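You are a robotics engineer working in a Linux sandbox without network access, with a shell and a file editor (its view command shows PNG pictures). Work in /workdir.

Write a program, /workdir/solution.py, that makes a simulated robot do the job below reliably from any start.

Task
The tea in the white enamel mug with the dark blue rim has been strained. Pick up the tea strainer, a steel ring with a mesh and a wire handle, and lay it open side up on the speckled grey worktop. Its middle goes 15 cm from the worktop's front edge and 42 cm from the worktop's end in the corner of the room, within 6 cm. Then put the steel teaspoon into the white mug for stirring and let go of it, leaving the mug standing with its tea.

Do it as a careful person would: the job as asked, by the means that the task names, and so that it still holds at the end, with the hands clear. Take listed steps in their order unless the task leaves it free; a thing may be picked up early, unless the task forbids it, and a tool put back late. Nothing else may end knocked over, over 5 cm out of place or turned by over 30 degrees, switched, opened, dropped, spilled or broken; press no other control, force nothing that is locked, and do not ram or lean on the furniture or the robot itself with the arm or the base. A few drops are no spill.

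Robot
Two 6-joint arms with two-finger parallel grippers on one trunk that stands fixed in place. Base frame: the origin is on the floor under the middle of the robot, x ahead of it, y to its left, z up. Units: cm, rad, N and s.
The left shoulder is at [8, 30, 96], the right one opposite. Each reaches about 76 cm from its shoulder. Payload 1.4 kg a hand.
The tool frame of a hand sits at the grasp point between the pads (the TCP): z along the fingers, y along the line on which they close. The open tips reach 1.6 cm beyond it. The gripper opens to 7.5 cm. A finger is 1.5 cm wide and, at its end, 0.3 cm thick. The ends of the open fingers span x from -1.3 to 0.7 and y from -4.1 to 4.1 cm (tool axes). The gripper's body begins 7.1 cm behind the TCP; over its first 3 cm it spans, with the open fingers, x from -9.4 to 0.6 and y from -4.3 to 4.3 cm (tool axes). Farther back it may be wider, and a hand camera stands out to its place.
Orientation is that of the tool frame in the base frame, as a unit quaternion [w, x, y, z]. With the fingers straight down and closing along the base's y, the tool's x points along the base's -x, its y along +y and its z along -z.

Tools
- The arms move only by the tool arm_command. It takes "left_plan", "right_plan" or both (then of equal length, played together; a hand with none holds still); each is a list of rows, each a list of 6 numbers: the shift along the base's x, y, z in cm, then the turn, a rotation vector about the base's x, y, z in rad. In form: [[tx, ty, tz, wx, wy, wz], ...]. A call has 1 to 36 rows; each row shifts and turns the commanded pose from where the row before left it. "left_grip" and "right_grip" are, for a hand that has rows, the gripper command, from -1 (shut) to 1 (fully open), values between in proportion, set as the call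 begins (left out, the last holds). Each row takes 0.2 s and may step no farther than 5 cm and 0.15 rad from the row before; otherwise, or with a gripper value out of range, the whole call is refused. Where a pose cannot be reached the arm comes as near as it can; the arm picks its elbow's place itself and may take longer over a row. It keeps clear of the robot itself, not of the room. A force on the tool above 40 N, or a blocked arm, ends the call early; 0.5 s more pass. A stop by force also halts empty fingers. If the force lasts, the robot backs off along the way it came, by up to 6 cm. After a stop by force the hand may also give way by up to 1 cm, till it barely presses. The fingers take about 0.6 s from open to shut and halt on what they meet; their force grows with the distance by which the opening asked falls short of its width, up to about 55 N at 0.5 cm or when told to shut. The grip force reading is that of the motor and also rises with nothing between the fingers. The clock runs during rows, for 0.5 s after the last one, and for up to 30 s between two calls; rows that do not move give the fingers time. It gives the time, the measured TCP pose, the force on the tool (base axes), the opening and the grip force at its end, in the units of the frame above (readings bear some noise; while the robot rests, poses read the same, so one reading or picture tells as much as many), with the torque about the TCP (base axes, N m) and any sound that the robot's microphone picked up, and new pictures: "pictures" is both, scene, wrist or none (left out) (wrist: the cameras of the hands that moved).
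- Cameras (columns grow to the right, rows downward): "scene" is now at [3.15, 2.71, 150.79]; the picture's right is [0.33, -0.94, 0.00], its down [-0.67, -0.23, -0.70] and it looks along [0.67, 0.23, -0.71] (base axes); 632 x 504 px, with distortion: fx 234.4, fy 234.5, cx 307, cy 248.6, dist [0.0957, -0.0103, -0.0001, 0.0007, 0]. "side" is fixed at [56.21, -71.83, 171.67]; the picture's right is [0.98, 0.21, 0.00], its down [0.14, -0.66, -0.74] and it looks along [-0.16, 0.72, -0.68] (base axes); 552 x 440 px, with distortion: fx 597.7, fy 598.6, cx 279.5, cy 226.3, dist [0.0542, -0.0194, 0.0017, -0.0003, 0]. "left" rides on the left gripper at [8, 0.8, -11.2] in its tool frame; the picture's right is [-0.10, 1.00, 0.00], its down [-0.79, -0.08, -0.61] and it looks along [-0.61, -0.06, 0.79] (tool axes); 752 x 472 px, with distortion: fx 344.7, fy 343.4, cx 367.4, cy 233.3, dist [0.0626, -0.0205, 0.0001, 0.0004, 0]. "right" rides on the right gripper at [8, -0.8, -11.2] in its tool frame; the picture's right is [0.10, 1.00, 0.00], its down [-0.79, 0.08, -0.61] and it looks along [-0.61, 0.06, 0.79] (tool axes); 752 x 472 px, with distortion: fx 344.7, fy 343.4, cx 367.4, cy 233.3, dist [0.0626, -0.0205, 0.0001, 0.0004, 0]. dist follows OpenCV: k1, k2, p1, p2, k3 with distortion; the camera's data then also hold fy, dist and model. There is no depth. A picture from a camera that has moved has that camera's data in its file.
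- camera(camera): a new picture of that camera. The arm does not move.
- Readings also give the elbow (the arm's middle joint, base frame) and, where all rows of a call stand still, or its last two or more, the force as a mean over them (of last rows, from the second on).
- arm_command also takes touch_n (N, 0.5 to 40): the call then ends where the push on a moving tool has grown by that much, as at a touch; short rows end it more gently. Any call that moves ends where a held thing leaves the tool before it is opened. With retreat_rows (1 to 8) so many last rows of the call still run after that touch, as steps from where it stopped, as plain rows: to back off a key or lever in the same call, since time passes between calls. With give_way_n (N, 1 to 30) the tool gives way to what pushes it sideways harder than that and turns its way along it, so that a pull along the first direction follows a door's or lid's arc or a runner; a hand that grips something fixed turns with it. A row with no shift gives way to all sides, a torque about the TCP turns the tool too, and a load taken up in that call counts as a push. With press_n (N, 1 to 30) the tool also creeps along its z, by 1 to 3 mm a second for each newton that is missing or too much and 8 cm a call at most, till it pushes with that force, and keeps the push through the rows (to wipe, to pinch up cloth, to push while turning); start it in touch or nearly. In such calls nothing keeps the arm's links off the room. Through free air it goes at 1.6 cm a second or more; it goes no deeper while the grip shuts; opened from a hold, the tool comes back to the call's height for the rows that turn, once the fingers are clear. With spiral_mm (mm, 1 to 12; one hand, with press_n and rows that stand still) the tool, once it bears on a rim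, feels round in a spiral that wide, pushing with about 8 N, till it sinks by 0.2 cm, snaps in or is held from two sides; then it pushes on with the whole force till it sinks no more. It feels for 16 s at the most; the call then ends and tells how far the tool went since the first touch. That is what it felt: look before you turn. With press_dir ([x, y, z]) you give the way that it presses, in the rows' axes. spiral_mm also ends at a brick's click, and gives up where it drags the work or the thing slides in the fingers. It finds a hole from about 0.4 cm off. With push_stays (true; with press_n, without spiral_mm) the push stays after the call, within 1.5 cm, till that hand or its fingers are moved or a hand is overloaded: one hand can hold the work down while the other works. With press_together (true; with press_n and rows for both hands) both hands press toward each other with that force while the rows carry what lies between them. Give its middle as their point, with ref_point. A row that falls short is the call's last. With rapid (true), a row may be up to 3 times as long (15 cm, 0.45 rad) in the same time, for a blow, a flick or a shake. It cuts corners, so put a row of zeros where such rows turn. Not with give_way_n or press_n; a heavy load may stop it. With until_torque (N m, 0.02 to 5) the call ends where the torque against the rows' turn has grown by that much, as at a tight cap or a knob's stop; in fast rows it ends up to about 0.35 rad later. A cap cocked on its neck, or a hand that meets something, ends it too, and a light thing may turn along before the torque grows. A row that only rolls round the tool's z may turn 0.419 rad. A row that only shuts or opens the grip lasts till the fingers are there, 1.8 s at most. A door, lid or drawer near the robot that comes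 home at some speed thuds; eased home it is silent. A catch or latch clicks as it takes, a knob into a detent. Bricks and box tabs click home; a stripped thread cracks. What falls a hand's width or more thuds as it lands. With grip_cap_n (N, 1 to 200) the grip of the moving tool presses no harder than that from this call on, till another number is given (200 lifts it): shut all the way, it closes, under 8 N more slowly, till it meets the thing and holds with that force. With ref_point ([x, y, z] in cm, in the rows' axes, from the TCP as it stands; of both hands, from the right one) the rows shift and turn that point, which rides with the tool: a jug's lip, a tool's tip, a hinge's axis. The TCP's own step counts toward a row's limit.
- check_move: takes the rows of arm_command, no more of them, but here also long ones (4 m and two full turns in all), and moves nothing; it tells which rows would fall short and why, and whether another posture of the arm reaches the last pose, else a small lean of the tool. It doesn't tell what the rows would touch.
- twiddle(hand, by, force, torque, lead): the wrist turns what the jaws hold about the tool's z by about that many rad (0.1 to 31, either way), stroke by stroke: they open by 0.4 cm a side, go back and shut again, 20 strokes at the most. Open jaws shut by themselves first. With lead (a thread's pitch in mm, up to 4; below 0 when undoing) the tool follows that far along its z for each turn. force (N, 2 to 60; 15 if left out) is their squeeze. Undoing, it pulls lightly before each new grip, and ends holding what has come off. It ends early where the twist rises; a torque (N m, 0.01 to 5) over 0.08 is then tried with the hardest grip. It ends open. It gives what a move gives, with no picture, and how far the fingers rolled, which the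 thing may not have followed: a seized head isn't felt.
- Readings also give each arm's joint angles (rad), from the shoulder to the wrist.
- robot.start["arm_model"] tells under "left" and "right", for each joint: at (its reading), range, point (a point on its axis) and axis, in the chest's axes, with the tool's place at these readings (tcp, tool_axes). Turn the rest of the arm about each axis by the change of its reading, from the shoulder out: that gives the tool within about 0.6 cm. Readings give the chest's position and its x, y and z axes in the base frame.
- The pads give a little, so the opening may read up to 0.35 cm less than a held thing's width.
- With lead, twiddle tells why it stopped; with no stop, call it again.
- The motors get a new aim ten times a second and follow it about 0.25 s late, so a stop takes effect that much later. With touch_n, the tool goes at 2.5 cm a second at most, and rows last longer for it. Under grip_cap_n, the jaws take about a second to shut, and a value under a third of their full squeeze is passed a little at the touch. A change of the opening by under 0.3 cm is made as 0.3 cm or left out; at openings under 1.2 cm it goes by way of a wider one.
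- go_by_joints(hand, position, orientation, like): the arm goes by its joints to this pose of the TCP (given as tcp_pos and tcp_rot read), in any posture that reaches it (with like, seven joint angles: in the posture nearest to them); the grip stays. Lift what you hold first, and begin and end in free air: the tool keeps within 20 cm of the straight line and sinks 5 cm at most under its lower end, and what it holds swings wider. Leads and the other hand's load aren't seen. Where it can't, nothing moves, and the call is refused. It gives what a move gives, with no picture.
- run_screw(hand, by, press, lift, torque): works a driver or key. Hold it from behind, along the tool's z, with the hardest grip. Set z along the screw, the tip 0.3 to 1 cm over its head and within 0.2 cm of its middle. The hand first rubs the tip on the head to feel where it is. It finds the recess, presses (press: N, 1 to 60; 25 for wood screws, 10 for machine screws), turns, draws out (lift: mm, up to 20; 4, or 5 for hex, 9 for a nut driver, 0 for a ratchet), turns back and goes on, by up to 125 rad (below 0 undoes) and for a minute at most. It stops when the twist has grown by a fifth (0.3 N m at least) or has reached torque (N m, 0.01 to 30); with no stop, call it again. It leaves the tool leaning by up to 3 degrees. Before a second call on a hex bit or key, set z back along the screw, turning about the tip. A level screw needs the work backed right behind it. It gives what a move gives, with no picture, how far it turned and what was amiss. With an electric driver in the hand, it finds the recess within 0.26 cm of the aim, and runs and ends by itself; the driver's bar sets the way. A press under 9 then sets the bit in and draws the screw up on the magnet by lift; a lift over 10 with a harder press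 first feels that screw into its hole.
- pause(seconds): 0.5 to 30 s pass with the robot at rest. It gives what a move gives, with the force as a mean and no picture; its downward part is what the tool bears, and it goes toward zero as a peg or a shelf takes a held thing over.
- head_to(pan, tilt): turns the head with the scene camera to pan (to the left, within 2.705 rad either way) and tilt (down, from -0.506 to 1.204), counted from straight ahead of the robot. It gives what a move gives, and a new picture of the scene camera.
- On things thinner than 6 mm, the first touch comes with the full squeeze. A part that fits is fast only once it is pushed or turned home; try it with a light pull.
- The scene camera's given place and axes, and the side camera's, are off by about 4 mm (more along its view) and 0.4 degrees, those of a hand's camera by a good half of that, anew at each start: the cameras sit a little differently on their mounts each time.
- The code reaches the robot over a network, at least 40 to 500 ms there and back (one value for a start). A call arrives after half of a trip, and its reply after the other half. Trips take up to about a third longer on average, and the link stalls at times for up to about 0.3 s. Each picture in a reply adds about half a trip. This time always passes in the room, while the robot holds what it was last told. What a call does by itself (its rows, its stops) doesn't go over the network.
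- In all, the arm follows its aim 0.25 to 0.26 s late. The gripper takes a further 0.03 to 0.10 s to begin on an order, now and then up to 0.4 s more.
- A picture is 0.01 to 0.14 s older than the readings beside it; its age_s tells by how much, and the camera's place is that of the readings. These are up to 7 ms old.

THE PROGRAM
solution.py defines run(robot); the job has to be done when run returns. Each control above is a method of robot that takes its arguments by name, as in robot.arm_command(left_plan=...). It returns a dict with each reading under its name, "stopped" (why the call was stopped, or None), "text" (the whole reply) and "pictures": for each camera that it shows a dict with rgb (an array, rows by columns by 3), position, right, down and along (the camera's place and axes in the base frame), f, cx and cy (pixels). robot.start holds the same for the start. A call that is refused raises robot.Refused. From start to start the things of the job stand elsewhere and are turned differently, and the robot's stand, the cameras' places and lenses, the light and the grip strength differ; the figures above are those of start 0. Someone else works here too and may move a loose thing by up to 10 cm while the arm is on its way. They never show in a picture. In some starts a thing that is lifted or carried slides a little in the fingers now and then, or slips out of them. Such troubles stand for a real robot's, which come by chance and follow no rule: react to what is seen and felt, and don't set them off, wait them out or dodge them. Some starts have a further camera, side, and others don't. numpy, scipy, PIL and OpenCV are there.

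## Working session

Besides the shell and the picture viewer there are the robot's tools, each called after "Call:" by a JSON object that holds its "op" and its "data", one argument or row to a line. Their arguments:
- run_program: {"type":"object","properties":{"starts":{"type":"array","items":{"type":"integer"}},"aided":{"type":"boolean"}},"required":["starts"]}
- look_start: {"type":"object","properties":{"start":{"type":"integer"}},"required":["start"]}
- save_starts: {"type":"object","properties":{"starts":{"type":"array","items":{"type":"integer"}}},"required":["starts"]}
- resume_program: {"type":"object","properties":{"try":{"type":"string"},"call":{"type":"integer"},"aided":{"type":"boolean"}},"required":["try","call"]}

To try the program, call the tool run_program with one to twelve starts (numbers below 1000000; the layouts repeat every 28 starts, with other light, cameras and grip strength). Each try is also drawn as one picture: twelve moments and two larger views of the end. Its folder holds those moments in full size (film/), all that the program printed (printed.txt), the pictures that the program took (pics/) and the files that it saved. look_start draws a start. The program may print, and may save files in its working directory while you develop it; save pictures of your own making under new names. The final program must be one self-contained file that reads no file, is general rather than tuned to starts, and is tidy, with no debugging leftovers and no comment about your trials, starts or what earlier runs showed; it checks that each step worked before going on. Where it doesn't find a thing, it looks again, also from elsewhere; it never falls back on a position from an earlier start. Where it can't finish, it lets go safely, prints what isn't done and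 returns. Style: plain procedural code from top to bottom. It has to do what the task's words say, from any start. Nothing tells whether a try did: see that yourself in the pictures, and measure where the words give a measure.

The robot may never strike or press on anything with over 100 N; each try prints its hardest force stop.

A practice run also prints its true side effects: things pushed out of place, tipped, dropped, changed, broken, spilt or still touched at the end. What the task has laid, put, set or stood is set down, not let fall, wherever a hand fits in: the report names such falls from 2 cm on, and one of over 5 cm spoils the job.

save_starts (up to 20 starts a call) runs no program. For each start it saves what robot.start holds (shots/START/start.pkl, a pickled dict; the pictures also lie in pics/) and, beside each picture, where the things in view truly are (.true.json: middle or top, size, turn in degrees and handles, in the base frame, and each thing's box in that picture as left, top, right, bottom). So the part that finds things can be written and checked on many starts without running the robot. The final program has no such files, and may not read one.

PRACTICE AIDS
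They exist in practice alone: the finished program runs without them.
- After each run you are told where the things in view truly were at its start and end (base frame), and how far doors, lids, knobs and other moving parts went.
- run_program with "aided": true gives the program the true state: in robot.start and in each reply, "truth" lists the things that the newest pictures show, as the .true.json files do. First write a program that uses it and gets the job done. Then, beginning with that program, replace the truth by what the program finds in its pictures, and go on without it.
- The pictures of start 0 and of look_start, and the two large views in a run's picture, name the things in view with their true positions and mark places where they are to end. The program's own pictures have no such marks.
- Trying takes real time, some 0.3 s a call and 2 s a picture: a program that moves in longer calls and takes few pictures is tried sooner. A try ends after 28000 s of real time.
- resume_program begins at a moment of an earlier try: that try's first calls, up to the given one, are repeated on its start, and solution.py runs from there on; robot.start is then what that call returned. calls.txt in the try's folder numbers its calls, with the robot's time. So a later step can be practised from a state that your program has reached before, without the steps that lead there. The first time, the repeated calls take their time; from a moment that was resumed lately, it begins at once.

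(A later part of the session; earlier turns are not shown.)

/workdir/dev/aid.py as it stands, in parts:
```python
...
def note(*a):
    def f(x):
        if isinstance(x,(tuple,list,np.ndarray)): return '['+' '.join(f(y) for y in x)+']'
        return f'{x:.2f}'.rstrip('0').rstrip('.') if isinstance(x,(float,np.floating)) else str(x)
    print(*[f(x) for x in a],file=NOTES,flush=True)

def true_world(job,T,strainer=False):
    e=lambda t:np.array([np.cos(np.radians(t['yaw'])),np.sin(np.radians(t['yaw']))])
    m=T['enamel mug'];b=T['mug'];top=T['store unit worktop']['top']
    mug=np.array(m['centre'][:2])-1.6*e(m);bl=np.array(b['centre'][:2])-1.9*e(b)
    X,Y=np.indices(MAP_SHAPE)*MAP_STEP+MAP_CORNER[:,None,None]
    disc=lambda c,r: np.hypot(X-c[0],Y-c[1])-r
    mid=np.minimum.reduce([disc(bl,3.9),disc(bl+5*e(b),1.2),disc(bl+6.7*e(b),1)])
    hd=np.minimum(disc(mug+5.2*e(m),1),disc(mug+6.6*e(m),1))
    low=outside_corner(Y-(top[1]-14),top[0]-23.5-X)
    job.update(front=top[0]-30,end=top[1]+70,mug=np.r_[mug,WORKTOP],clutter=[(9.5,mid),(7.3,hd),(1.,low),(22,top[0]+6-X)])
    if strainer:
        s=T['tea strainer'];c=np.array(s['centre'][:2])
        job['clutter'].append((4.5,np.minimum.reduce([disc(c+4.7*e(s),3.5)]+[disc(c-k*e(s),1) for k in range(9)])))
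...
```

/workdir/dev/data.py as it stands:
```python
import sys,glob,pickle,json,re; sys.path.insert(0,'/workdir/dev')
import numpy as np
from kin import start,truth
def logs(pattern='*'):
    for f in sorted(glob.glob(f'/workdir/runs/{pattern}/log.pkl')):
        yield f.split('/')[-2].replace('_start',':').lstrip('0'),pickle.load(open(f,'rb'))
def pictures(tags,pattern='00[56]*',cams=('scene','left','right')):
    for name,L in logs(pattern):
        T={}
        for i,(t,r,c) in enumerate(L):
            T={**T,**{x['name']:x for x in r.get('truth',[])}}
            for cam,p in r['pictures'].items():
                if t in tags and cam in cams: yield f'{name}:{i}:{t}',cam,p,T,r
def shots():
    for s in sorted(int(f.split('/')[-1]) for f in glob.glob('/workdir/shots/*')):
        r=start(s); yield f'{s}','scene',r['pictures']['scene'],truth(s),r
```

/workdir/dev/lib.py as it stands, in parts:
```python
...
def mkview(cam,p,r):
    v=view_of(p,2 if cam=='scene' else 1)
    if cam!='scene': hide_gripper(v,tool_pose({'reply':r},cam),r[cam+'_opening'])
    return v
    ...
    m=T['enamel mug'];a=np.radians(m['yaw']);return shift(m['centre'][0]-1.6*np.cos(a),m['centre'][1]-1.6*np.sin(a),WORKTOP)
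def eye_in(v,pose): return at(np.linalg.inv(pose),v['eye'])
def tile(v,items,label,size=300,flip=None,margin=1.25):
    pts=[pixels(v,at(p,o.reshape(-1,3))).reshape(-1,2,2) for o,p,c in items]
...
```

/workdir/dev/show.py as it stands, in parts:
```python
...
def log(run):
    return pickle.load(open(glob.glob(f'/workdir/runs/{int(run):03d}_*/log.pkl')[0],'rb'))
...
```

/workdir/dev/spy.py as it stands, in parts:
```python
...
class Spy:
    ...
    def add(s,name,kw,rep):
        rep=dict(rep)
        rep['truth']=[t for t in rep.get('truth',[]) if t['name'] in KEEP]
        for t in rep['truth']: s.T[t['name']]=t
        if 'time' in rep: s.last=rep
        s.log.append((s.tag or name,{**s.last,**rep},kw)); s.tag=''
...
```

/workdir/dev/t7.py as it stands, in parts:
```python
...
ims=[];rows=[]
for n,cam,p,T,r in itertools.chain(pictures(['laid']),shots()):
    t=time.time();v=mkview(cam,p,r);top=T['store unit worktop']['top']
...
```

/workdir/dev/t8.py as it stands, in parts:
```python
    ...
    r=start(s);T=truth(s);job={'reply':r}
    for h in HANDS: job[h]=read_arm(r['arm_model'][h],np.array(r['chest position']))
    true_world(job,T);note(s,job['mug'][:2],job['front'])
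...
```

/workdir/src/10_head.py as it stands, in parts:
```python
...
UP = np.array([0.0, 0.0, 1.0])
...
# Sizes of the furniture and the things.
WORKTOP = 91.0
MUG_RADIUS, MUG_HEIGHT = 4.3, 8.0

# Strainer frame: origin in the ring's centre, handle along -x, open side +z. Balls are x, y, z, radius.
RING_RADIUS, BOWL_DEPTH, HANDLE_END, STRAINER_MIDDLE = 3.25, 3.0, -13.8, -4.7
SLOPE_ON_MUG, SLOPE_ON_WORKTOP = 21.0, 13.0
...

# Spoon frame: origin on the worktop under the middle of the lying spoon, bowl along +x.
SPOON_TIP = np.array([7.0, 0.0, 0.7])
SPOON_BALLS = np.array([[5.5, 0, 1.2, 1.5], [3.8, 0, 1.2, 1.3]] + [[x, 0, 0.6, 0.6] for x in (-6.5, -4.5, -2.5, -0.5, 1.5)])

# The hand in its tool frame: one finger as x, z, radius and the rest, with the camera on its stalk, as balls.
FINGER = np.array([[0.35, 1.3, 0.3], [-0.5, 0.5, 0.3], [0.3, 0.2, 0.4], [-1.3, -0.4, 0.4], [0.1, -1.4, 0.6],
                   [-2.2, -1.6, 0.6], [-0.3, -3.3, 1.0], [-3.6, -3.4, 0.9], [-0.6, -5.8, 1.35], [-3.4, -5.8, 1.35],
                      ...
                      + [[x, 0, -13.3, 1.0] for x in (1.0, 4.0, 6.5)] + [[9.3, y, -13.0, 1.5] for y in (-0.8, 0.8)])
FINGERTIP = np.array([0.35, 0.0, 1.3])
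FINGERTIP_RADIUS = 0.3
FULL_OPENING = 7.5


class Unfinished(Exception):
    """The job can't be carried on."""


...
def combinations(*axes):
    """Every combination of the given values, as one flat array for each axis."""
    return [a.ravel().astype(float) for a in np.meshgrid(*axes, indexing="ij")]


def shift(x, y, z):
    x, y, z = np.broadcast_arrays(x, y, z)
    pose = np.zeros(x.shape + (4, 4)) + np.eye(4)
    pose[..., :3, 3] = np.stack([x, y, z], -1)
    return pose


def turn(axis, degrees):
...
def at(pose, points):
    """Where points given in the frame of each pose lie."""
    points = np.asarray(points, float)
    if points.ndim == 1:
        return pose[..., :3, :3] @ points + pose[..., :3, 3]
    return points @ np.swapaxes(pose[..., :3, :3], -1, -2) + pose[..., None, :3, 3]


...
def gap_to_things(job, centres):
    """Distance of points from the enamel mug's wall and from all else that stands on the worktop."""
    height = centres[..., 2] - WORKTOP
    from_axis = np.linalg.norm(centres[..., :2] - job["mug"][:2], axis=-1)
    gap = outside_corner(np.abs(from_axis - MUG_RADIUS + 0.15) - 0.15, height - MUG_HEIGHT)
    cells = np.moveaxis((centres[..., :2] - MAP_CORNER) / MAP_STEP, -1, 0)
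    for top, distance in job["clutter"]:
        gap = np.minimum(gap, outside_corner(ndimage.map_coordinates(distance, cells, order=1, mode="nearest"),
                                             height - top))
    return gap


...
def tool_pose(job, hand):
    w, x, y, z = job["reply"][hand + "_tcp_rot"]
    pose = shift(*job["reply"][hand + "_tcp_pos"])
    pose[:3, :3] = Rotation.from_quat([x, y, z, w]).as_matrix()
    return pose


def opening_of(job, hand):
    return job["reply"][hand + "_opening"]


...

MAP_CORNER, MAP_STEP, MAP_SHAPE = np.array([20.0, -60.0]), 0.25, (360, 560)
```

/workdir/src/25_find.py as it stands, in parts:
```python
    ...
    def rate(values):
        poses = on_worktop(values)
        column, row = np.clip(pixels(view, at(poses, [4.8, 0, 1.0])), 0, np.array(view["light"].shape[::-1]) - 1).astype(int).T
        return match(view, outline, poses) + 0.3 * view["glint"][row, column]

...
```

```bash
cd /workdir; cat > src/20_see.py <<'E'


# ---------------------------------------------------------------- pictures

def view_of(picture, zoom=1, region=None):
    """A picture freed of distortion and cut down to a region's points: log brightness, tint and projection."""
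    lens = np.array([[picture["f"], 0, picture["cx"]], [0, picture.get("fy", picture["f"]), picture["cy"]], [0, 0, 1]])
    axes = np.array([picture[name] for name in ("right", "down", "along")], float)
    eye = np.array(picture["position"], float)
    to_camera = np.c_[axes, -axes @ eye]
    low, high = np.zeros(2), np.array(picture["rgb"].shape[1::-1])
    if region is not None:
        corners = np.clip(pixels({"matrix": lens @ to_camera}, region), low, high)
        low, high = corners.min(0), corners.max(0)
    cut = np.array([[zoom, 0, -zoom * low[0]], [0, zoom, -zoom * low[1]], [0, 0, 1]]) @ lens
    source = cv2.initUndistortRectifyMap(lens, np.array(picture.get("dist", [0.0] * 5)), None, cut,
                                         [int(zoom * n) for n in high - low], cv2.CV_32FC1)
    colour = cv2.remap(np.log(picture["rgb"].astype(np.float32) + 10), *source, cv2.INTER_CUBIC,
                       borderMode=cv2.BORDER_REPLICATE)
    outside = cv2.remap(np.zeros(picture["rgb"].shape[:2], np.uint8), *source, cv2.INTER_NEAREST, borderValue=1)
    tint = colour - colour.mean(-1, keepdims=True)
    return {"light": colour.mean(-1), "tint": tint - np.median(tint[::4, ::4], (0, 1)), "hidden": outside,
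            "matrix": cut @ to_camera, "eye": eye, "zoom": zoom}


def pixels(view, points):
    flat = points @ view["matrix"][:, :3].T + view["matrix"][:, 3]
    return flat[..., :2] / np.maximum(flat[..., 2:], 0.1)


def seen_at(view, image, x, y, z):
    """What an image of this view holds at a two-dimensional array of points."""
    where = pixels(view, np.stack(np.broadcast_arrays(x, y, z), -1)).astype(np.float32)
    return cv2.remap(image, np.clip(where, -1, 9999), None, cv2.INTER_LINEAR, borderMode=cv2.BORDER_REPLICATE)


def grown(mask, by):
    return cv2.dilate(mask.astype(np.uint8), cv2.getStructuringElement(cv2.MORPH_ELLIPSE, (2 * by + 1, 2 * by + 1)))


def broadly(image, size):
    """A brightness or tint image without its thin and small features."""
    middle = np.median(image[::8, ::8])
    levels = np.clip((image - middle) * 80 + 128.5, 0, 255).astype(np.uint8)
    return (cv2.medianBlur(levels, size).astype(np.float32) - 128) / 80 + middle


def hide(view, points, filled=True):
    """Takes what lies within points, or only the strokes between pairs of them, out of later searches in this view."""
    drawn = np.clip(pixels(view, points.reshape(-1, 3)), -9999, 9999).astype(np.int32)
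    if filled:
        hull = cv2.convexHull(drawn)
        cv2.fillConvexPoly(view["hidden"], hull, 1)
        cv2.polylines(view["hidden"], [hull], True, 1, 9)
    else:
        cv2.polylines(view["hidden"], drawn.reshape(-1, 2, 2), False, 1, 6)
    if "edges" in view:
        view["edges"][:, view["hidden"] > 0] = 0


def hide_gripper(view, tool, opening):
    hide(view, at(tool, np.stack(combinations([-9.4, 0.8], [-4.5, 4.5], [-6.0, -10.0]), -1)))
    for side in (-1, 1):
        hide(view, at(tool, (FINGER_CORNERS + [0, opening / 2, 0]) * [1, side, 1]))


def look(job, hand):
    """A new view from a hand's camera, once the arm has come to rest."""
    job["reply"] = job["robot"].arm_command(**{hand + "_plan": [[0.0] * 6]}, pictures="wrist")
    view = view_of(job["reply"]["pictures"][hand])
    hide_gripper(view, tool_pose(job, hand), opening_of(job, hand))
    return view


# ---------------------------------------------------------------- matching outlines to pictures

def edge_maps(view):
    """For each direction, how much each pixel speaks for (up to 1) or against an edge or line running that way."""
    across, along = 0.55 + 0.55 * view["zoom"], 4.0
    rows, columns = np.mgrid[-10:11, -10:11]
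    maps = np.empty((DIRECTIONS, *view["light"].shape), np.float32)
    for layer, angle in zip(maps, np.arange(DIRECTIONS) * np.pi / DIRECTIONS):
        a = (columns * np.cos(angle) + rows * np.sin(angle)) / along
        b = (rows * np.cos(angle) - columns * np.sin(angle)) / across
        bell = np.exp(-(a * a + b * b) / 2)
        step, line = b * bell, 0.7 * (b * b - np.average(b * b, weights=bell)) * bell
        energy = cv2.magnitude(*(cv2.filter2D(view["light"], -1, kernel / bell.sum()) for kernel in (step, line)))
        layer[:] = energy / (0.003 + np.exp(cv2.blur(np.log(energy + 0.002), (41, 41))))
    strongest = cv2.dilate(maps.max(0), np.ones((5, 5), np.uint8))
    maps -= 0.7 + 0.4 * maps.mean(0)
    maps *= (view["hidden"] == 0) / (2 + 0.85 * strongest)
    for layer in maps:
        layer[:] = SK[0] * layer + SK[1] * cv2.GaussianBlur(layer, (0, 0), SK[2])
    maps[:, [0, -1]] = maps[:, :, [0, -1]] = 0
    return maps


def match(view, outline, poses):
    """How well the picture bears out an outline (pairs of points) at each pose: about 0 by chance, 1 at best."""
    if "edges" not in view:
        view["edges"] = edge_maps(view)
    height, width = view["light"].shape
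    ends = np.c_[outline.reshape(-1, 3), np.ones(2 * len(outline))].T.astype(np.float32)
    scores = []
    for first in range(0, len(poses), 1000):
        flat = (view["matrix"] @ poses[first:first + 1000]).astype(np.float32).reshape(-1, 4) @ ends
        depth = np.maximum(flat[2::3], 0.1)
        u, v = flat[0::3] / depth, flat[1::3] / depth
        direction = np.rint(np.arctan2(v[:, 1::2] - v[:, ::2], u[:, 1::2] - u[:, ::2]) * (DIRECTIONS / np.pi))
        column = np.clip((u[:, 1::2] + u[:, ::2] + 1) / 2, 0, width - 1).astype(np.int32)
        row = np.clip((v[:, 1::2] + v[:, ::2] + 1) / 2, 0, height - 1).astype(np.int32)
        scores.append(view["edges"].take((direction.astype(np.int32) % DIRECTIONS * height + row) * width + column).mean(1))
    return np.concatenate(scores)


def best_of(rate, low, high, count):
    """The values between low and high that rate highest, and their rating: many random tries, then breeding."""
    dice = np.random.default_rng(0)
    values = dice.uniform(low, high, (count, len(low)))
    rating = np.concatenate([rate(values[first:first + 20000]) for first in range(0, count, 20000)])
    for size in np.geomspace(1000, 100, 60).astype(int):
        best = np.argsort(-rating)[:size]
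        values, rating = values[best], rating[best]
        stride = 10 ** dice.uniform(-2.0, 0.0, (size, 1)) * (dice.random(values.shape) < 0.8)
        bred = np.clip(values + stride * (dice.permutation(values) - dice.permutation(values)), low, high)
        bred_rating = rate(bred)
        better = bred_rating > rating
        values[better], rating[better] = bred[better], bred_rating[better]
    return values[np.argmax(rating)], rating.max()


def eye_in(view, pose):
    return at(np.linalg.inv(pose), view["eye"])


def fit(view, outline_for, guess, doubt, pivot=(0.0, 0.0, 0.0)):
    """The pose near guess that the picture bears out best, and the match of the part that can be seen there.

    doubt is how far the guess may well be off: along its x, y and z, and in degrees about them at pivot.
    """
    def nudged(values):
        x, y, z, roll, pitch, yaw = (values * doubt).T
        return (guess @ shift(pivot[0] + x, pivot[1] + y, pivot[2] + z) @ turn("z", yaw) @ turn("y", pitch)
                @ turn("x", roll) @ shift(*np.negative(pivot)))

    values = np.zeros(6)
    for reach, count in ((2.5, 50000), (0.7, 3000)):
        outline = outline_for(eye_in(view, nudged(values)))
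        values, _ = best_of(lambda v: match(view, outline, nudged(v)) - 0.004 * (v * v).sum(1),
                            values - reach, values + reach, count)
    pose = nudged(values)
    hidden = seen_at(view, view["hidden"], *at(pose, outline).T).mean()
    return pose, match(view, outline, pose[None])[0] / max(1 - hidden, 0.6)


# ---------------------------------------------------------------- outlines, each for an eye in the thing's frame

def strokes(points, length):
    """A line through points, cut into pieces of about that length."""
    points = np.array(points, float)
    way = np.r_[0, np.cumsum(np.linalg.norm(np.diff(points, axis=0), axis=1))]
    stations = np.linspace(0, way[-1], max(2, round(way[-1] / length) + 1))
    points = np.stack([np.interp(stations, way, axis) for axis in points.T], -1)
    return np.stack([points[:-1], points[1:]], 1)


def arc(radius, z, start=0.0, end=360.0):
    angles = np.radians(np.linspace(start, end, 41))
    return np.stack([radius * np.cos(angles), radius * np.sin(angles), np.full(41, z)], -1)


def flanks(pieces, radius, eye):
    """Both edges of a rod along the pieces. Its radius may differ along x, y and z."""
    sideways = np.cross(pieces[:, 1] - pieces[:, 0], pieces.mean(1) - eye)
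    sideways *= radius / np.linalg.norm(sideways, axis=1, keepdims=True)
    return np.concatenate([pieces + sideways[:, None], pieces - sideways[:, None]])


def silhouette(sections, eye, count):
    """The outline, in count pieces, of a body given as a row of cross-sections."""
    ahead = sections.mean((0, 1)) - eye
    axes = Rotation.align_vectors([UP], [ahead / np.linalg.norm(ahead)])[0].as_matrix()
    local, scale = (sections - eye) @ axes.T, 50 * np.linalg.norm(ahead)
    flat = local[..., :2] / np.maximum(local[..., 2:], 1) * scale + 600
    mask = np.zeros((1200, 1200), np.uint8)
    for pair in zip(flat, flat[1:]):
        cv2.fillConvexPoly(mask, cv2.convexHull(np.rint(np.concatenate(pair)).astype(np.int32)), 1)
    border = max(cv2.findContours(mask, cv2.RETR_EXTERNAL, cv2.CHAIN_APPROX_NONE)[0], key=len)
    pieces = strokes(border[:, 0], cv2.arcLength(border, False) / count)
    nearest = np.linalg.norm(pieces.mean(1)[:, None] - flat.reshape(-1, 2), axis=-1).argmin(1)
    rays = np.concatenate([(pieces - 600) / scale, np.ones((len(pieces), 2, 1))], -1)
    return eye + rays * local[..., 2].ravel()[nearest, None, None] @ axes


def mug_outline(eye):
    facing = np.degrees(np.arctan2(eye[1], eye[0]))
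    half = np.degrees(np.arccos(min(1.0, 4.04 / np.hypot(*eye[:2]))))
    rim = arc(4.13, 7.78) if eye[2] > MUG_HEIGHT else arc(4.13, 7.78, facing - half, facing + half)
    parts = [flanks(strokes(rim, 0.9), [0.12, 0.12, 0.2], eye)]
    if half > 45:
        parts += [strokes([end + UP, end + 7 * UP], 0.8) for end in arc(4.04, 0, facing - half, facing + half)[[0, -1]]]
        parts.append(strokes(arc(3.94, 0.17, facing - half + 10, facing + half - 10), 0.8))
    return np.concatenate(parts)


def mug_handle_outline():
    return strokes(at(shift(4.9, 0, 4.5) @ turn("x", 90.0), arc(2.4, 0, -100, 100)), 0.5)


def strainer_outline(eye):
    wire = strokes(np.r_[STRAINER_WIRE, STRAINER_WIRE[-2::-1] * [1, -1, 1]], 0.8)
    bowl = np.array([arc(radius, z) for radius, z in STRAINER_BOWL])
    return np.concatenate([flanks(wire, 0.06, eye), strokes(arc(3.2, 0.15), 0.8), silhouette(bowl, eye, 30)])


def spoon_outline(eye):
    x = np.linspace(-7, 7, 85)[:, None]
    width, height, hollow = (np.interp(x, SPOON_SHAPE[0], row) for row in SPOON_SHAPE[1:])
    side, up, _ = arc(1.0, 0).T
    sections = np.broadcast_arrays(x, width * side, height + 0.04 * up - hollow * np.minimum(up, 0) ** 2)
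    return silhouette(np.stack(sections, -1), eye, 70)

SK=[1,0,3]
E
python3 - <<'E'
s=open('/workdir/src/10_head.py').read()
s=s.replace('''

MAP_CORNER, MAP_STEP, MAP_SHAPE = np.array([20.0, -60.0]), 0.25, (360, 560)
''','')
s=s.replace('''
# Spoon frame:''','''STRAINER_WIRE = np.array([[-3.2, 0.93, 0], [-5.1, 0.6, 0], [-13.0, 0.83, 0], [-13.5, 0.57, 0], [-13.6, 0, 0]])
STRAINER_BOWL = [(3.5, 0.15), (3.5, -0.25), (3.2, -0.35), (3.0, -1.3), (2.5, -2.2), (1.6, -2.85), (0.1, -3.05)]

# Spoon frame:''')
s=s.replace('''
# The hand in its''','''SPOON_SHAPE = np.array([  # x, and there the half width, the height and the bowl's depth
    [-7.0, -6.8, -6.3, -5.5, -4.0, -2.0, 0.00, 1.50, 2.40, 2.80, 3.30, 4.00, 4.80, 5.60, 6.30, 6.80, 7.00],
    [0.17, 0.39, 0.43, 0.42, 0.39, 0.31, 0.22, 0.18, 0.22, 0.54, 1.00, 1.31, 1.36, 1.13, 0.78, 0.46, 0.12],
    [0.23, 0.17, 0.14, 0.12, 0.25, 0.65, 1.08, 1.28, 1.30, 1.27, 1.22, 1.18, 1.12, 1.04, 0.97, 0.92, 0.90],
    [0.00, 0.00, 0.00, 0.00, 0.00, 0.00, 0.00, 0.00, 0.00, 0.23, 0.45, 0.78, 0.98, 0.90, 0.60, 0.25, 0.00]])

# The hand in its''')
s=s.replace('''FINGERTIP = np''','''FINGER_CORNERS = np.array([[0.7, -0.05, 1.7], [0.7, 0.4, 1.7], [0.7, 2.3, -5.6], [0.7, 2.3, -7.5], [0.7, -0.05, -7.0],
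                           [-7.0, -0.1, -7.0], [-7.0, -0.1, -5.5]])
FINGERTIP = np''')
s=s.replace('''FULL_OPENING = 7.5
''','''FULL_OPENING = 7.5

# The grid on which obstacles are mapped, and the number of directions in which edges are looked for.
MAP_CORNER, MAP_STEP, MAP_SHAPE = np.array([20.0, -60.0]), 0.25, (360, 560)
DIRECTIONS = 16
''')
open('/workdir/src/10_head.py','w').write(s)
s=open('/workdir/dev/lib.py').read()
s=s.replace("def eye_in(v,pose): return at(np.linalg.inv(pose),v['eye'])\n","")
open('/workdir/dev/lib.py','w').write(s)
E
cat > dev/t6.py <<'E'
from lib import *
SK[:]=eval(sys.argv[1]);rng=np.random.default_rng(1)
for name,fn,true,tags,D,pv in [('mug',mug_outline,true_mug,['s_high','p_done'],[1.3,1.3,1,3,3,0],(0,0,8)),('str',strainer_outline,true_strainer,['s_high','s_laid'],[1.3,1.3,1,3,3,5],(-7,0,0)),('spoon',spoon_outline,true_spoon,['p_high'],[1.3,1.3,.9,2,3,4],(0,0,0))]:
    seen=set();pos=[];neg=[];err=[]
    for n,cam,p,T,r in pictures(tags):
        key=(n.split(':')[1],n.split(':')[3],cam)
        if key in seen or T['enamel mug']['centre'][2]<80 or n in('6:5:47:p_done','6:13:44:p_done'): continue
        seen.add(key);v=mkview(cam,p,r);S=true(T)
        o=[fit(v,fn,S@shift(*rng.normal(size=2)*.9,0)@turn('z',rng.normal()*3),D,pv) for k in range(3)]
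        b=max(o,key=lambda q:q[1]);pos+=[q[1] for q in o];err+=[np.linalg.norm(at(q[0],pv)-at(b[0],pv)) for q in o]
        neg.append(fit(v,fn,S@shift(0,rng.choice([-7,7]),0),D,pv)[1])
    note(SK,name,'pos',np.sort(pos)[:6],np.median(pos),'neg',np.sort(neg)[-4:],'err',np.sort(err)[-6:])
E
export OMP_NUM_THREADS=1 OPENBLAS_NUM_THREADS=1; time (python3 dev/t6.py 1,0,3 > v/m.txt & python3 dev/t6.py .7,.6,3; wait; cat v/m.txt)
```

```text
Traceback (most recent call last):
  File "/workdir/dev/t6.py", line 8, in <module>
    seen.add(key);v=mkview(cam,p,r);S=true(T)
                    ~~~~~~^^^^^^^^^
  File "/workdir/dev/lib.py", line 9, in mkview
    if cam!='scene': hide_gripper(v,tool_pose({'reply':r},cam),r[cam+'_opening'])
                     ~~~~~~~~~~~~^^^^^^^^^^^^^^^^^^^^^^^^^^^^^^^^^^^^^^^^^^^^^^^^
  File "src/20_see.py", line 62, in hide_gripper
    hide(view, at(tool, np.stack(combinations([-9.4, 0.8], [-4.5, 4.5], [-6.0, -10.0]), -1)))
    ~~~~^^^^^^^^^^^^^^^^^^^^^^^^^^^^^^^^^^^^^^^^^^^^^^^^^^^^^^^^^^^^^^^^^^^^^^^^^^^^^^^^^^^^^
TypeError: hide() missing 1 required positional argument: 'pose'
Traceback (most recent call last):
  File "/workdir/dev/t6.py", line 8, in <module>
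    seen.add(key);v=mkview(cam,p,r);S=true(T)
                    ~~~~~~^^^^^^^^^
  File "/workdir/dev/lib.py", line 9, in mkview
    if cam!='scene': hide_gripper(v,tool_pose({'reply':r},cam),r[cam+'_opening'])
                     ~~~~~~~~~~~~^^^^^^^^^^^^^^^^^^^^^^^^^^^^^^^^^^^^^^^^^^^^^^^^
  File "src/20_see.py", line 62, in hide_gripper
    hide(view, at(tool, np.stack(combinations([-9.4, 0.8], [-4.5, 4.5], [-6.0, -10.0]), -1)))
    ~~~~^^^^^^^^^^^^^^^^^^^^^^^^^^^^^^^^^^^^^^^^^^^^^^^^^^^^^^^^^^^^^^^^^^^^^^^^^^^^^^^^^^^^^
TypeError: hide() missing 1 required positional argument: 'pose'

real	0m0.353s
user	0m0.548s
sys	0m0.095s
```

Call:
{"op": "save_starts", "data": {
  "starts": [900,901,902,903,904,905,906,907,908,909,910,911,912,913,914,915,916,917,918,919]
}}

```text
shots/900: start.pkl, pics/000_scene.true.json, pics/000_right.true.json, pics/000_left.true.json, pics/000_side.true.json
shots/901: start.pkl, pics/000_scene.true.json, pics/000_right.true.json, pics/000_left.true.json, pics/000_side.true.json
shots/902: start.pkl, pics/000_scene.true.json, pics/000_right.true.json, pics/000_left.true.json, pics/000_side.true.json
shots/903: start.pkl, pics/000_scene.true.json, pics/000_right.true.json, pics/000_left.true.json, pics/000_side.true.json
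shots/904: start.pkl, pics/000_scene.true.json, pics/000_right.true.json, pics/000_left.true.json, pics/000_side.true.json
shots/905: start.pkl, pics/000_scene.true.json, pics/000_right.true.json, pics/000_left.true.json, pics/000_side.true.json
shots/906: start.pkl, pics/000_scene.true.json, pics/000_right.true.json, pics/000_left.true.json, pics/000_side.true.json
shots/907: start.pkl, pics/000_scene.true.json, pics/000_right.true.json, pics/000_left.true.json, pics/000_side.true.json
shots/908: start.pkl, pics/000_scene.true.json, pics/000_right.true.json, pics/000_left.true.json, pics/000_side.true.json
shots/909: start.pkl, pics/000_scene.true.json, pics/000_right.true.json, pics/000_left.true.json, pics/000_side.true.json
shots/910: start.pkl, pics/000_scene.true.json, pics/000_right.true.json, pics/000_left.true.json, pics/000_side.true.json
shots/911: start.pkl, pics/000_scene.true.json, pics/000_right.true.json, pics/000_left.true.json, pics/000_side.true.json
shots/912: start.pkl, pics/000_scene.true.json, pics/000_right.true.json, pics/000_left.true.json, pics/000_side.true.json
shots/913: start.pkl, pics/000_scene.true.json, pics/000_right.true.json, pics/000_left.true.json, pics/000_side.true.json
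shots/914: start.pkl, pics/000_scene.true.json, pics/000_right.true.json, pics/000_left.true.json, pics/000_side.true.json
shots/915: start.pkl, pics/000_scene.true.json, pics/000_right.true.json, pics/000_left.true.json, pics/000_side.true.json
shots/916: start.pkl, pics/000_scene.true.json, pics/000_right.true.json, pics/000_left.true.json, pics/000_side.true.json
shots/917: start.pkl, pics/000_scene.true.json, pics/000_right.true.json, pics/000_left.true.json, pics/000_side.true.json
shots/918: start.pkl, pics/000_scene.true.json, pics/000_right.true.json, pics/000_left.true.json, pics/000_side.true.json
shots/919: start.pkl, pics/000_scene.true.json, pics/000_right.true.json, pics/000_left.true.json, pics/000_side.true.json
```

```bash
cd /workdir; cat > src/25_find.py <<'E'


# ---------------------------------------------------------------- finding the things

def find_edges(view):
    """The worktop's front edge, over the green doors, and its end, a dark line along the left wall; or None."""
    x = np.arange(22, 75, 0.1)
    green = np.median(seen_at(view, view["tint"][..., 1], x, np.arange(-15, 15, 0.3)[:, None], WORKTOP - SLAB), 0)
    drop = sum(-width * ndimage.gaussian_filter1d(green, width, order=1) for width in (4, 30))
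    front = x[np.argmax(drop)]
    y = np.arange(45, 90, 0.1)
    light = seen_at(view, view["light"], front + np.arange(12, 46, 0.3)[:, None], y, WORKTOP)
    darker = np.median(-ndimage.gaussian_filter(light, (6, 2.5), order=(0, 1)), 0)
    wall = np.median(light[:, 70:] - light[:, 5:-65], 0)
    line = np.maximum(darker[:-70], 0) * wall
    note('edges', drop.max(), line.max() * 1e3, np.max(line * (np.abs(y[:-70] - y[np.argmax(line)]) > 2)) * 1e3) #DEV
    return (front, y[np.argmax(line)] - 0.4) if drop.max() > 0.02 and line.max() > 0.001 else None


def coloured(view):
    """Where a view shows sizeable patches of colour."""
    return np.linalg.norm(broadly(view["tint"], 15), axis=-1) > 0.1


def work_area(job):
    """The lowest and the highest x, y and heading for a thing in the front part of the worktop."""
    return [job["front"], -40.0, -200.0], [job["front"] + FREE_DEPTH - 3, job["end"] - 10, 200.0]


def on_worktop(values):
    x, y, yaw = values.T
    return shift(x, y, WORKTOP) @ turn("z", yaw)


def find_mug(job, view, size):
    """Pose (handle along x) and match of a mug that is size times as wide, deep and tall as the enamel one."""
    eye, stretch = view["eye"], np.diag([*size, 1])

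    def facing(values):
        x, y, _ = values.T
        return shift(x, y, WORKTOP) @ turn("z", np.degrees(np.arctan2(eye[1] - y, eye[0] - x))) @ stretch

    body = mug_outline(np.array([50.0, 0, eye[2] - WORKTOP]))
    (x, y, _), score = best_of(lambda values: match(view, body, facing(values)), *work_area(job), 40000)
    poses = shift(x, y, WORKTOP) @ turn("z", np.arange(-180, 180, 4.0))
    return poses[np.argmax(match(view, mug_handle_outline(), poses @ stretch))], score


def map_grid():
    return np.indices(MAP_SHAPE) * MAP_STEP + MAP_CORNER[:, None, None]


def footprint(pose, balls):
    """A map of the distance from some balls, seen from above."""
    x, y = map_grid()
    return np.min([np.hypot(x - centre[0], y - centre[1]) - radius
                   for centre, radius in zip(at(pose, balls[:, :3]), balls[:, 3])], 0)


def map_worktop(job, view):
    """Notes the worktop's edges, the mugs and the other obstacles from a view of the head. False if they don't show."""
    edges = find_edges(view)
    if edges is None:
        return False
    job["front"], job["end"] = edges
    blueness = np.clip(view["tint"][..., 2] - view["tint"][..., 0], 0.2, 1.0)
    blue, blue_score = find_mug(job, {**view, "light": blueness}, BLUE_MUG_SIZE)
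    mug, score = find_mug(job, {**view, "hidden": view["hidden"] | grown(blueness > 0.5, 3)}, (1, 1, 1))
    note('mugs', score, blue_score) #DEV
    if score < 0.22:
        return False
    x, y = map_grid()
    job["mug"], job["mugs"] = mug, [mug]
    job["clutter"] = [(22.0, job["front"] + FREE_DEPTH - x), (7.3, footprint(mug, MUG_BALLS[1:]))]
    if blue_score > 0.14:
        job["mugs"].append(blue @ np.diag([*BLUE_MUG_SIZE, 1]))
        job["clutter"].append((MUG_HEIGHT * BLUE_MUG_SIZE[2], footprint(blue, MUG_BALLS)))
    flat = seen_at(view, coloured(view) & ~grown(without_mugs(job, view)["hidden"], 4), x, y, WORKTOP + 0.5)
    flat[(x < job["front"] + 1) | (y > job["end"] - 3)] = 0
    if flat.any():
        job["clutter"].append((1.0, MAP_STEP * (ndimage.distance_transform_edt(flat == 0)
                                                - ndimage.distance_transform_edt(flat))))
    return True


def without_mugs(job, view):
    view = {**view, "hidden": view["hidden"].copy()}
    for mug in job["mugs"]:
        hide(view, at(mug, np.r_[arc(MUG_RADIUS, 0), arc(MUG_RADIUS, MUG_HEIGHT)]))
        hide(view, at(mug, flanks(mug_handle_outline(), 0.5, eye_in(view, mug))))
    return view


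def bare_worktop(job, view):
    """A view that keeps only the small things on the bare worktop, and how strongly each place glints."""
    view = without_mugs(job, view)
    hide(view, np.stack(combinations([job["front"] + FREE_DEPTH, 150], [-60, 80], [WORKTOP, WORKTOP + 30]), -1))
    hide(view, np.stack(combinations([job["front"] - 2], [-60, 80], [WORKTOP - 2, WORKTOP - 40]), -1))
    for points in job["ruled out"]:
        hide(view, points)
    ground = broadly(view["light"], 41)
    steps = cv2.morphologyEx(ground, cv2.MORPH_GRADIENT, np.ones((9, 9), np.uint8)) > 0.22
    dark = ground < np.median(ground[view["hidden"] == 0]) - 0.6
    hidden = view["hidden"] | grown(steps | coloured(view), 3) | grown(dark, 20)
    detail = (view["light"] - ground) * (hidden == 0)
    unrest = np.sqrt(cv2.GaussianBlur(cv2.GaussianBlur(detail, (0, 0), 1.5) ** 2, (0, 0), 4))
    return {**view, "light": detail, "hidden": hidden, "glint": np.tanh(unrest / 0.2)}


def find_strainer_on_mug(job, view):
    """Pose and match of the strainer, with its handle on the mug's rim and its bowl in the mug or on the far rim."""
    def across_mug(values):
        yaw, along, aside, slope = values.T
        slope = slope + np.interp(along, [5.0, 6.0, 7.2, 8.6], [0, 12, 20, SLOPE_ON_MUG])
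        return job["mug"] @ turn("z", yaw) @ shift(-4.2, aside, MUG_HEIGHT + 0.1) @ turn("y", -slope) @ shift(along, 0, 0)

    view = {**view, "hidden": view["hidden"].copy()}
    hide(view, at(job["mug"], np.r_[mug_outline(eye_in(view, job["mug"])), mug_handle_outline()]), filled=False)
    outline = strainer_outline(80 * UP)
    values, score = best_of(lambda v: match(view, outline, across_mug(v)), [-200, 4, -1.5, -4], [200, 10, 1.5, 4], 60000)
    return across_mug(values), score


def find_strainer(job, view):
    """Pose and match of the strainer on the worktop."""
    view, outline = bare_worktop(job, view), strainer_outline(80 * UP)
    values, score = best_of(lambda v: match(view, outline, on_worktop(v) @ strainer_at_rest()), *work_area(job), 400000)
    return on_worktop(values) @ strainer_at_rest(), score


def strainer_at_rest():
    return shift(0, 0, BOWL_DEPTH + 0.1) @ turn("y", -SLOPE_ON_WORKTOP)


def find_spoon(job, view):
    """Pose and match of the spoon on the worktop, by its outline and the glint of its bowl."""
    def rate(values):
        poses = on_worktop(values)
        return match(view, outline, poses) + 0.3 * seen_at(view, view["glint"], *at(poses, [[4.8, 0, 1.0]]).T)[0]

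    view, outline = bare_worktop(job, view), spoon_outline(80 * UP)
    values, score = best_of(rate, *work_area(job), 400000)
    return on_worktop(values), score
E
python3 - <<'E'
s=open('/workdir/src/10_head.py').read()
s=s.replace('''WORKTOP = 91.0
MUG_RADIUS, MUG_HEIGHT = 4.3, 8.0
''','''WORKTOP, SLAB = 91.0, 5.4
FREE_DEPTH = 36.0  # the arms stay out of the strip along the back wall, where the tall things and the glassware stand

# Mug frame: origin on the worktop under the axis, handle along +x. Balls are x, y, z, radius.
MUG_RADIUS, MUG_HEIGHT = 4.3, 8.0
MUG_BALLS = np.array([[0, 0, 0, 4.0], [5.2, 0, 0, 1.0], [6.6, 0, 0, 1.0]])
BLUE_MUG_SIZE = (0.95, 0.95, 1.19)
''').replace("open side +z. Balls are x, y, z, radius.","open side +z.").replace('job["mug"][:2]','job["mug"][:2, 3]')
open('/workdir/src/10_head.py','w').write(s)
s=open('/workdir/src/30_plan.py').read()
s=s.replace('job["mug"][:2]','job["mug"][:2, 3]')
open('/workdir/src/30_plan.py','w').write(s)
s=open('/workdir/dev/aid.py').read()
s=s.replace('mug=np.r_[mug,WORKTOP]','mug=shift(*mug,WORKTOP)@turn("z",m["yaw"])')
open('/workdir/dev/aid.py','w').write(s)
s=open('/workdir/dev/lib.py').read()
s=s.replace("v=view_of(p,2 if cam=='scene' else 1)","v=view_of(p,2,np.stack(combinations([22,100],[-50,90],[85,100]),-1)) if cam=='scene' else view_of(p)")
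open('/workdir/dev/lib.py','w').write(s)
E
export OMP_NUM_THREADS=1 OPENBLAS_NUM_THREADS=1; time (python3 dev/t6.py 1,0,3 > v/m.txt & python3 dev/t6.py .7,.6,3; wait; cat v/m.txt)
```

```text
[0.7 0.6 3] mug pos [0.33 0.33 0.33 0.38 0.38 0.38] 0.42 neg [0.22 0.25 0.26 0.27] err [0.13 0.35 0.43 0.47 0.55 0.88]
[0.7 0.6 3] str pos [0.22 0.22 0.22 0.25 0.25 0.25] 0.37 neg [0.12 0.13 0.14 0.2] err [0.43 0.43 0.51 0.54 0.63 0.72]
[0.7 0.6 3] spoon pos [0.25 0.25 0.26 0.31 0.31 0.31] 0.35 neg [0.09 0.2 0.22 0.23] err [0.72 0.72 0.88 0.89 0.99 1.24]
[1 0 3] mug pos [0.32 0.32 0.32 0.37 0.38 0.38] 0.41 neg [0.23 0.23 0.27 0.27] err [0.19 0.25 0.25 0.27 0.41 0.86]
[1 0 3] str pos [0.21 0.21 0.21 0.24 0.24 0.24] 0.35 neg [0.13 0.13 0.15 0.18] err [0.45 0.58 0.59 0.87 1.03 1.28]
[1 0 3] spoon pos [0.25 0.26 0.26 0.31 0.32 0.32] 0.37 neg [0.09 0.1 0.11 0.23] err [0.5 0.53 0.54 0.55 0.83 0.89]
real	0m46.445s
user	1m30.681s
sys	0m0.625s
```

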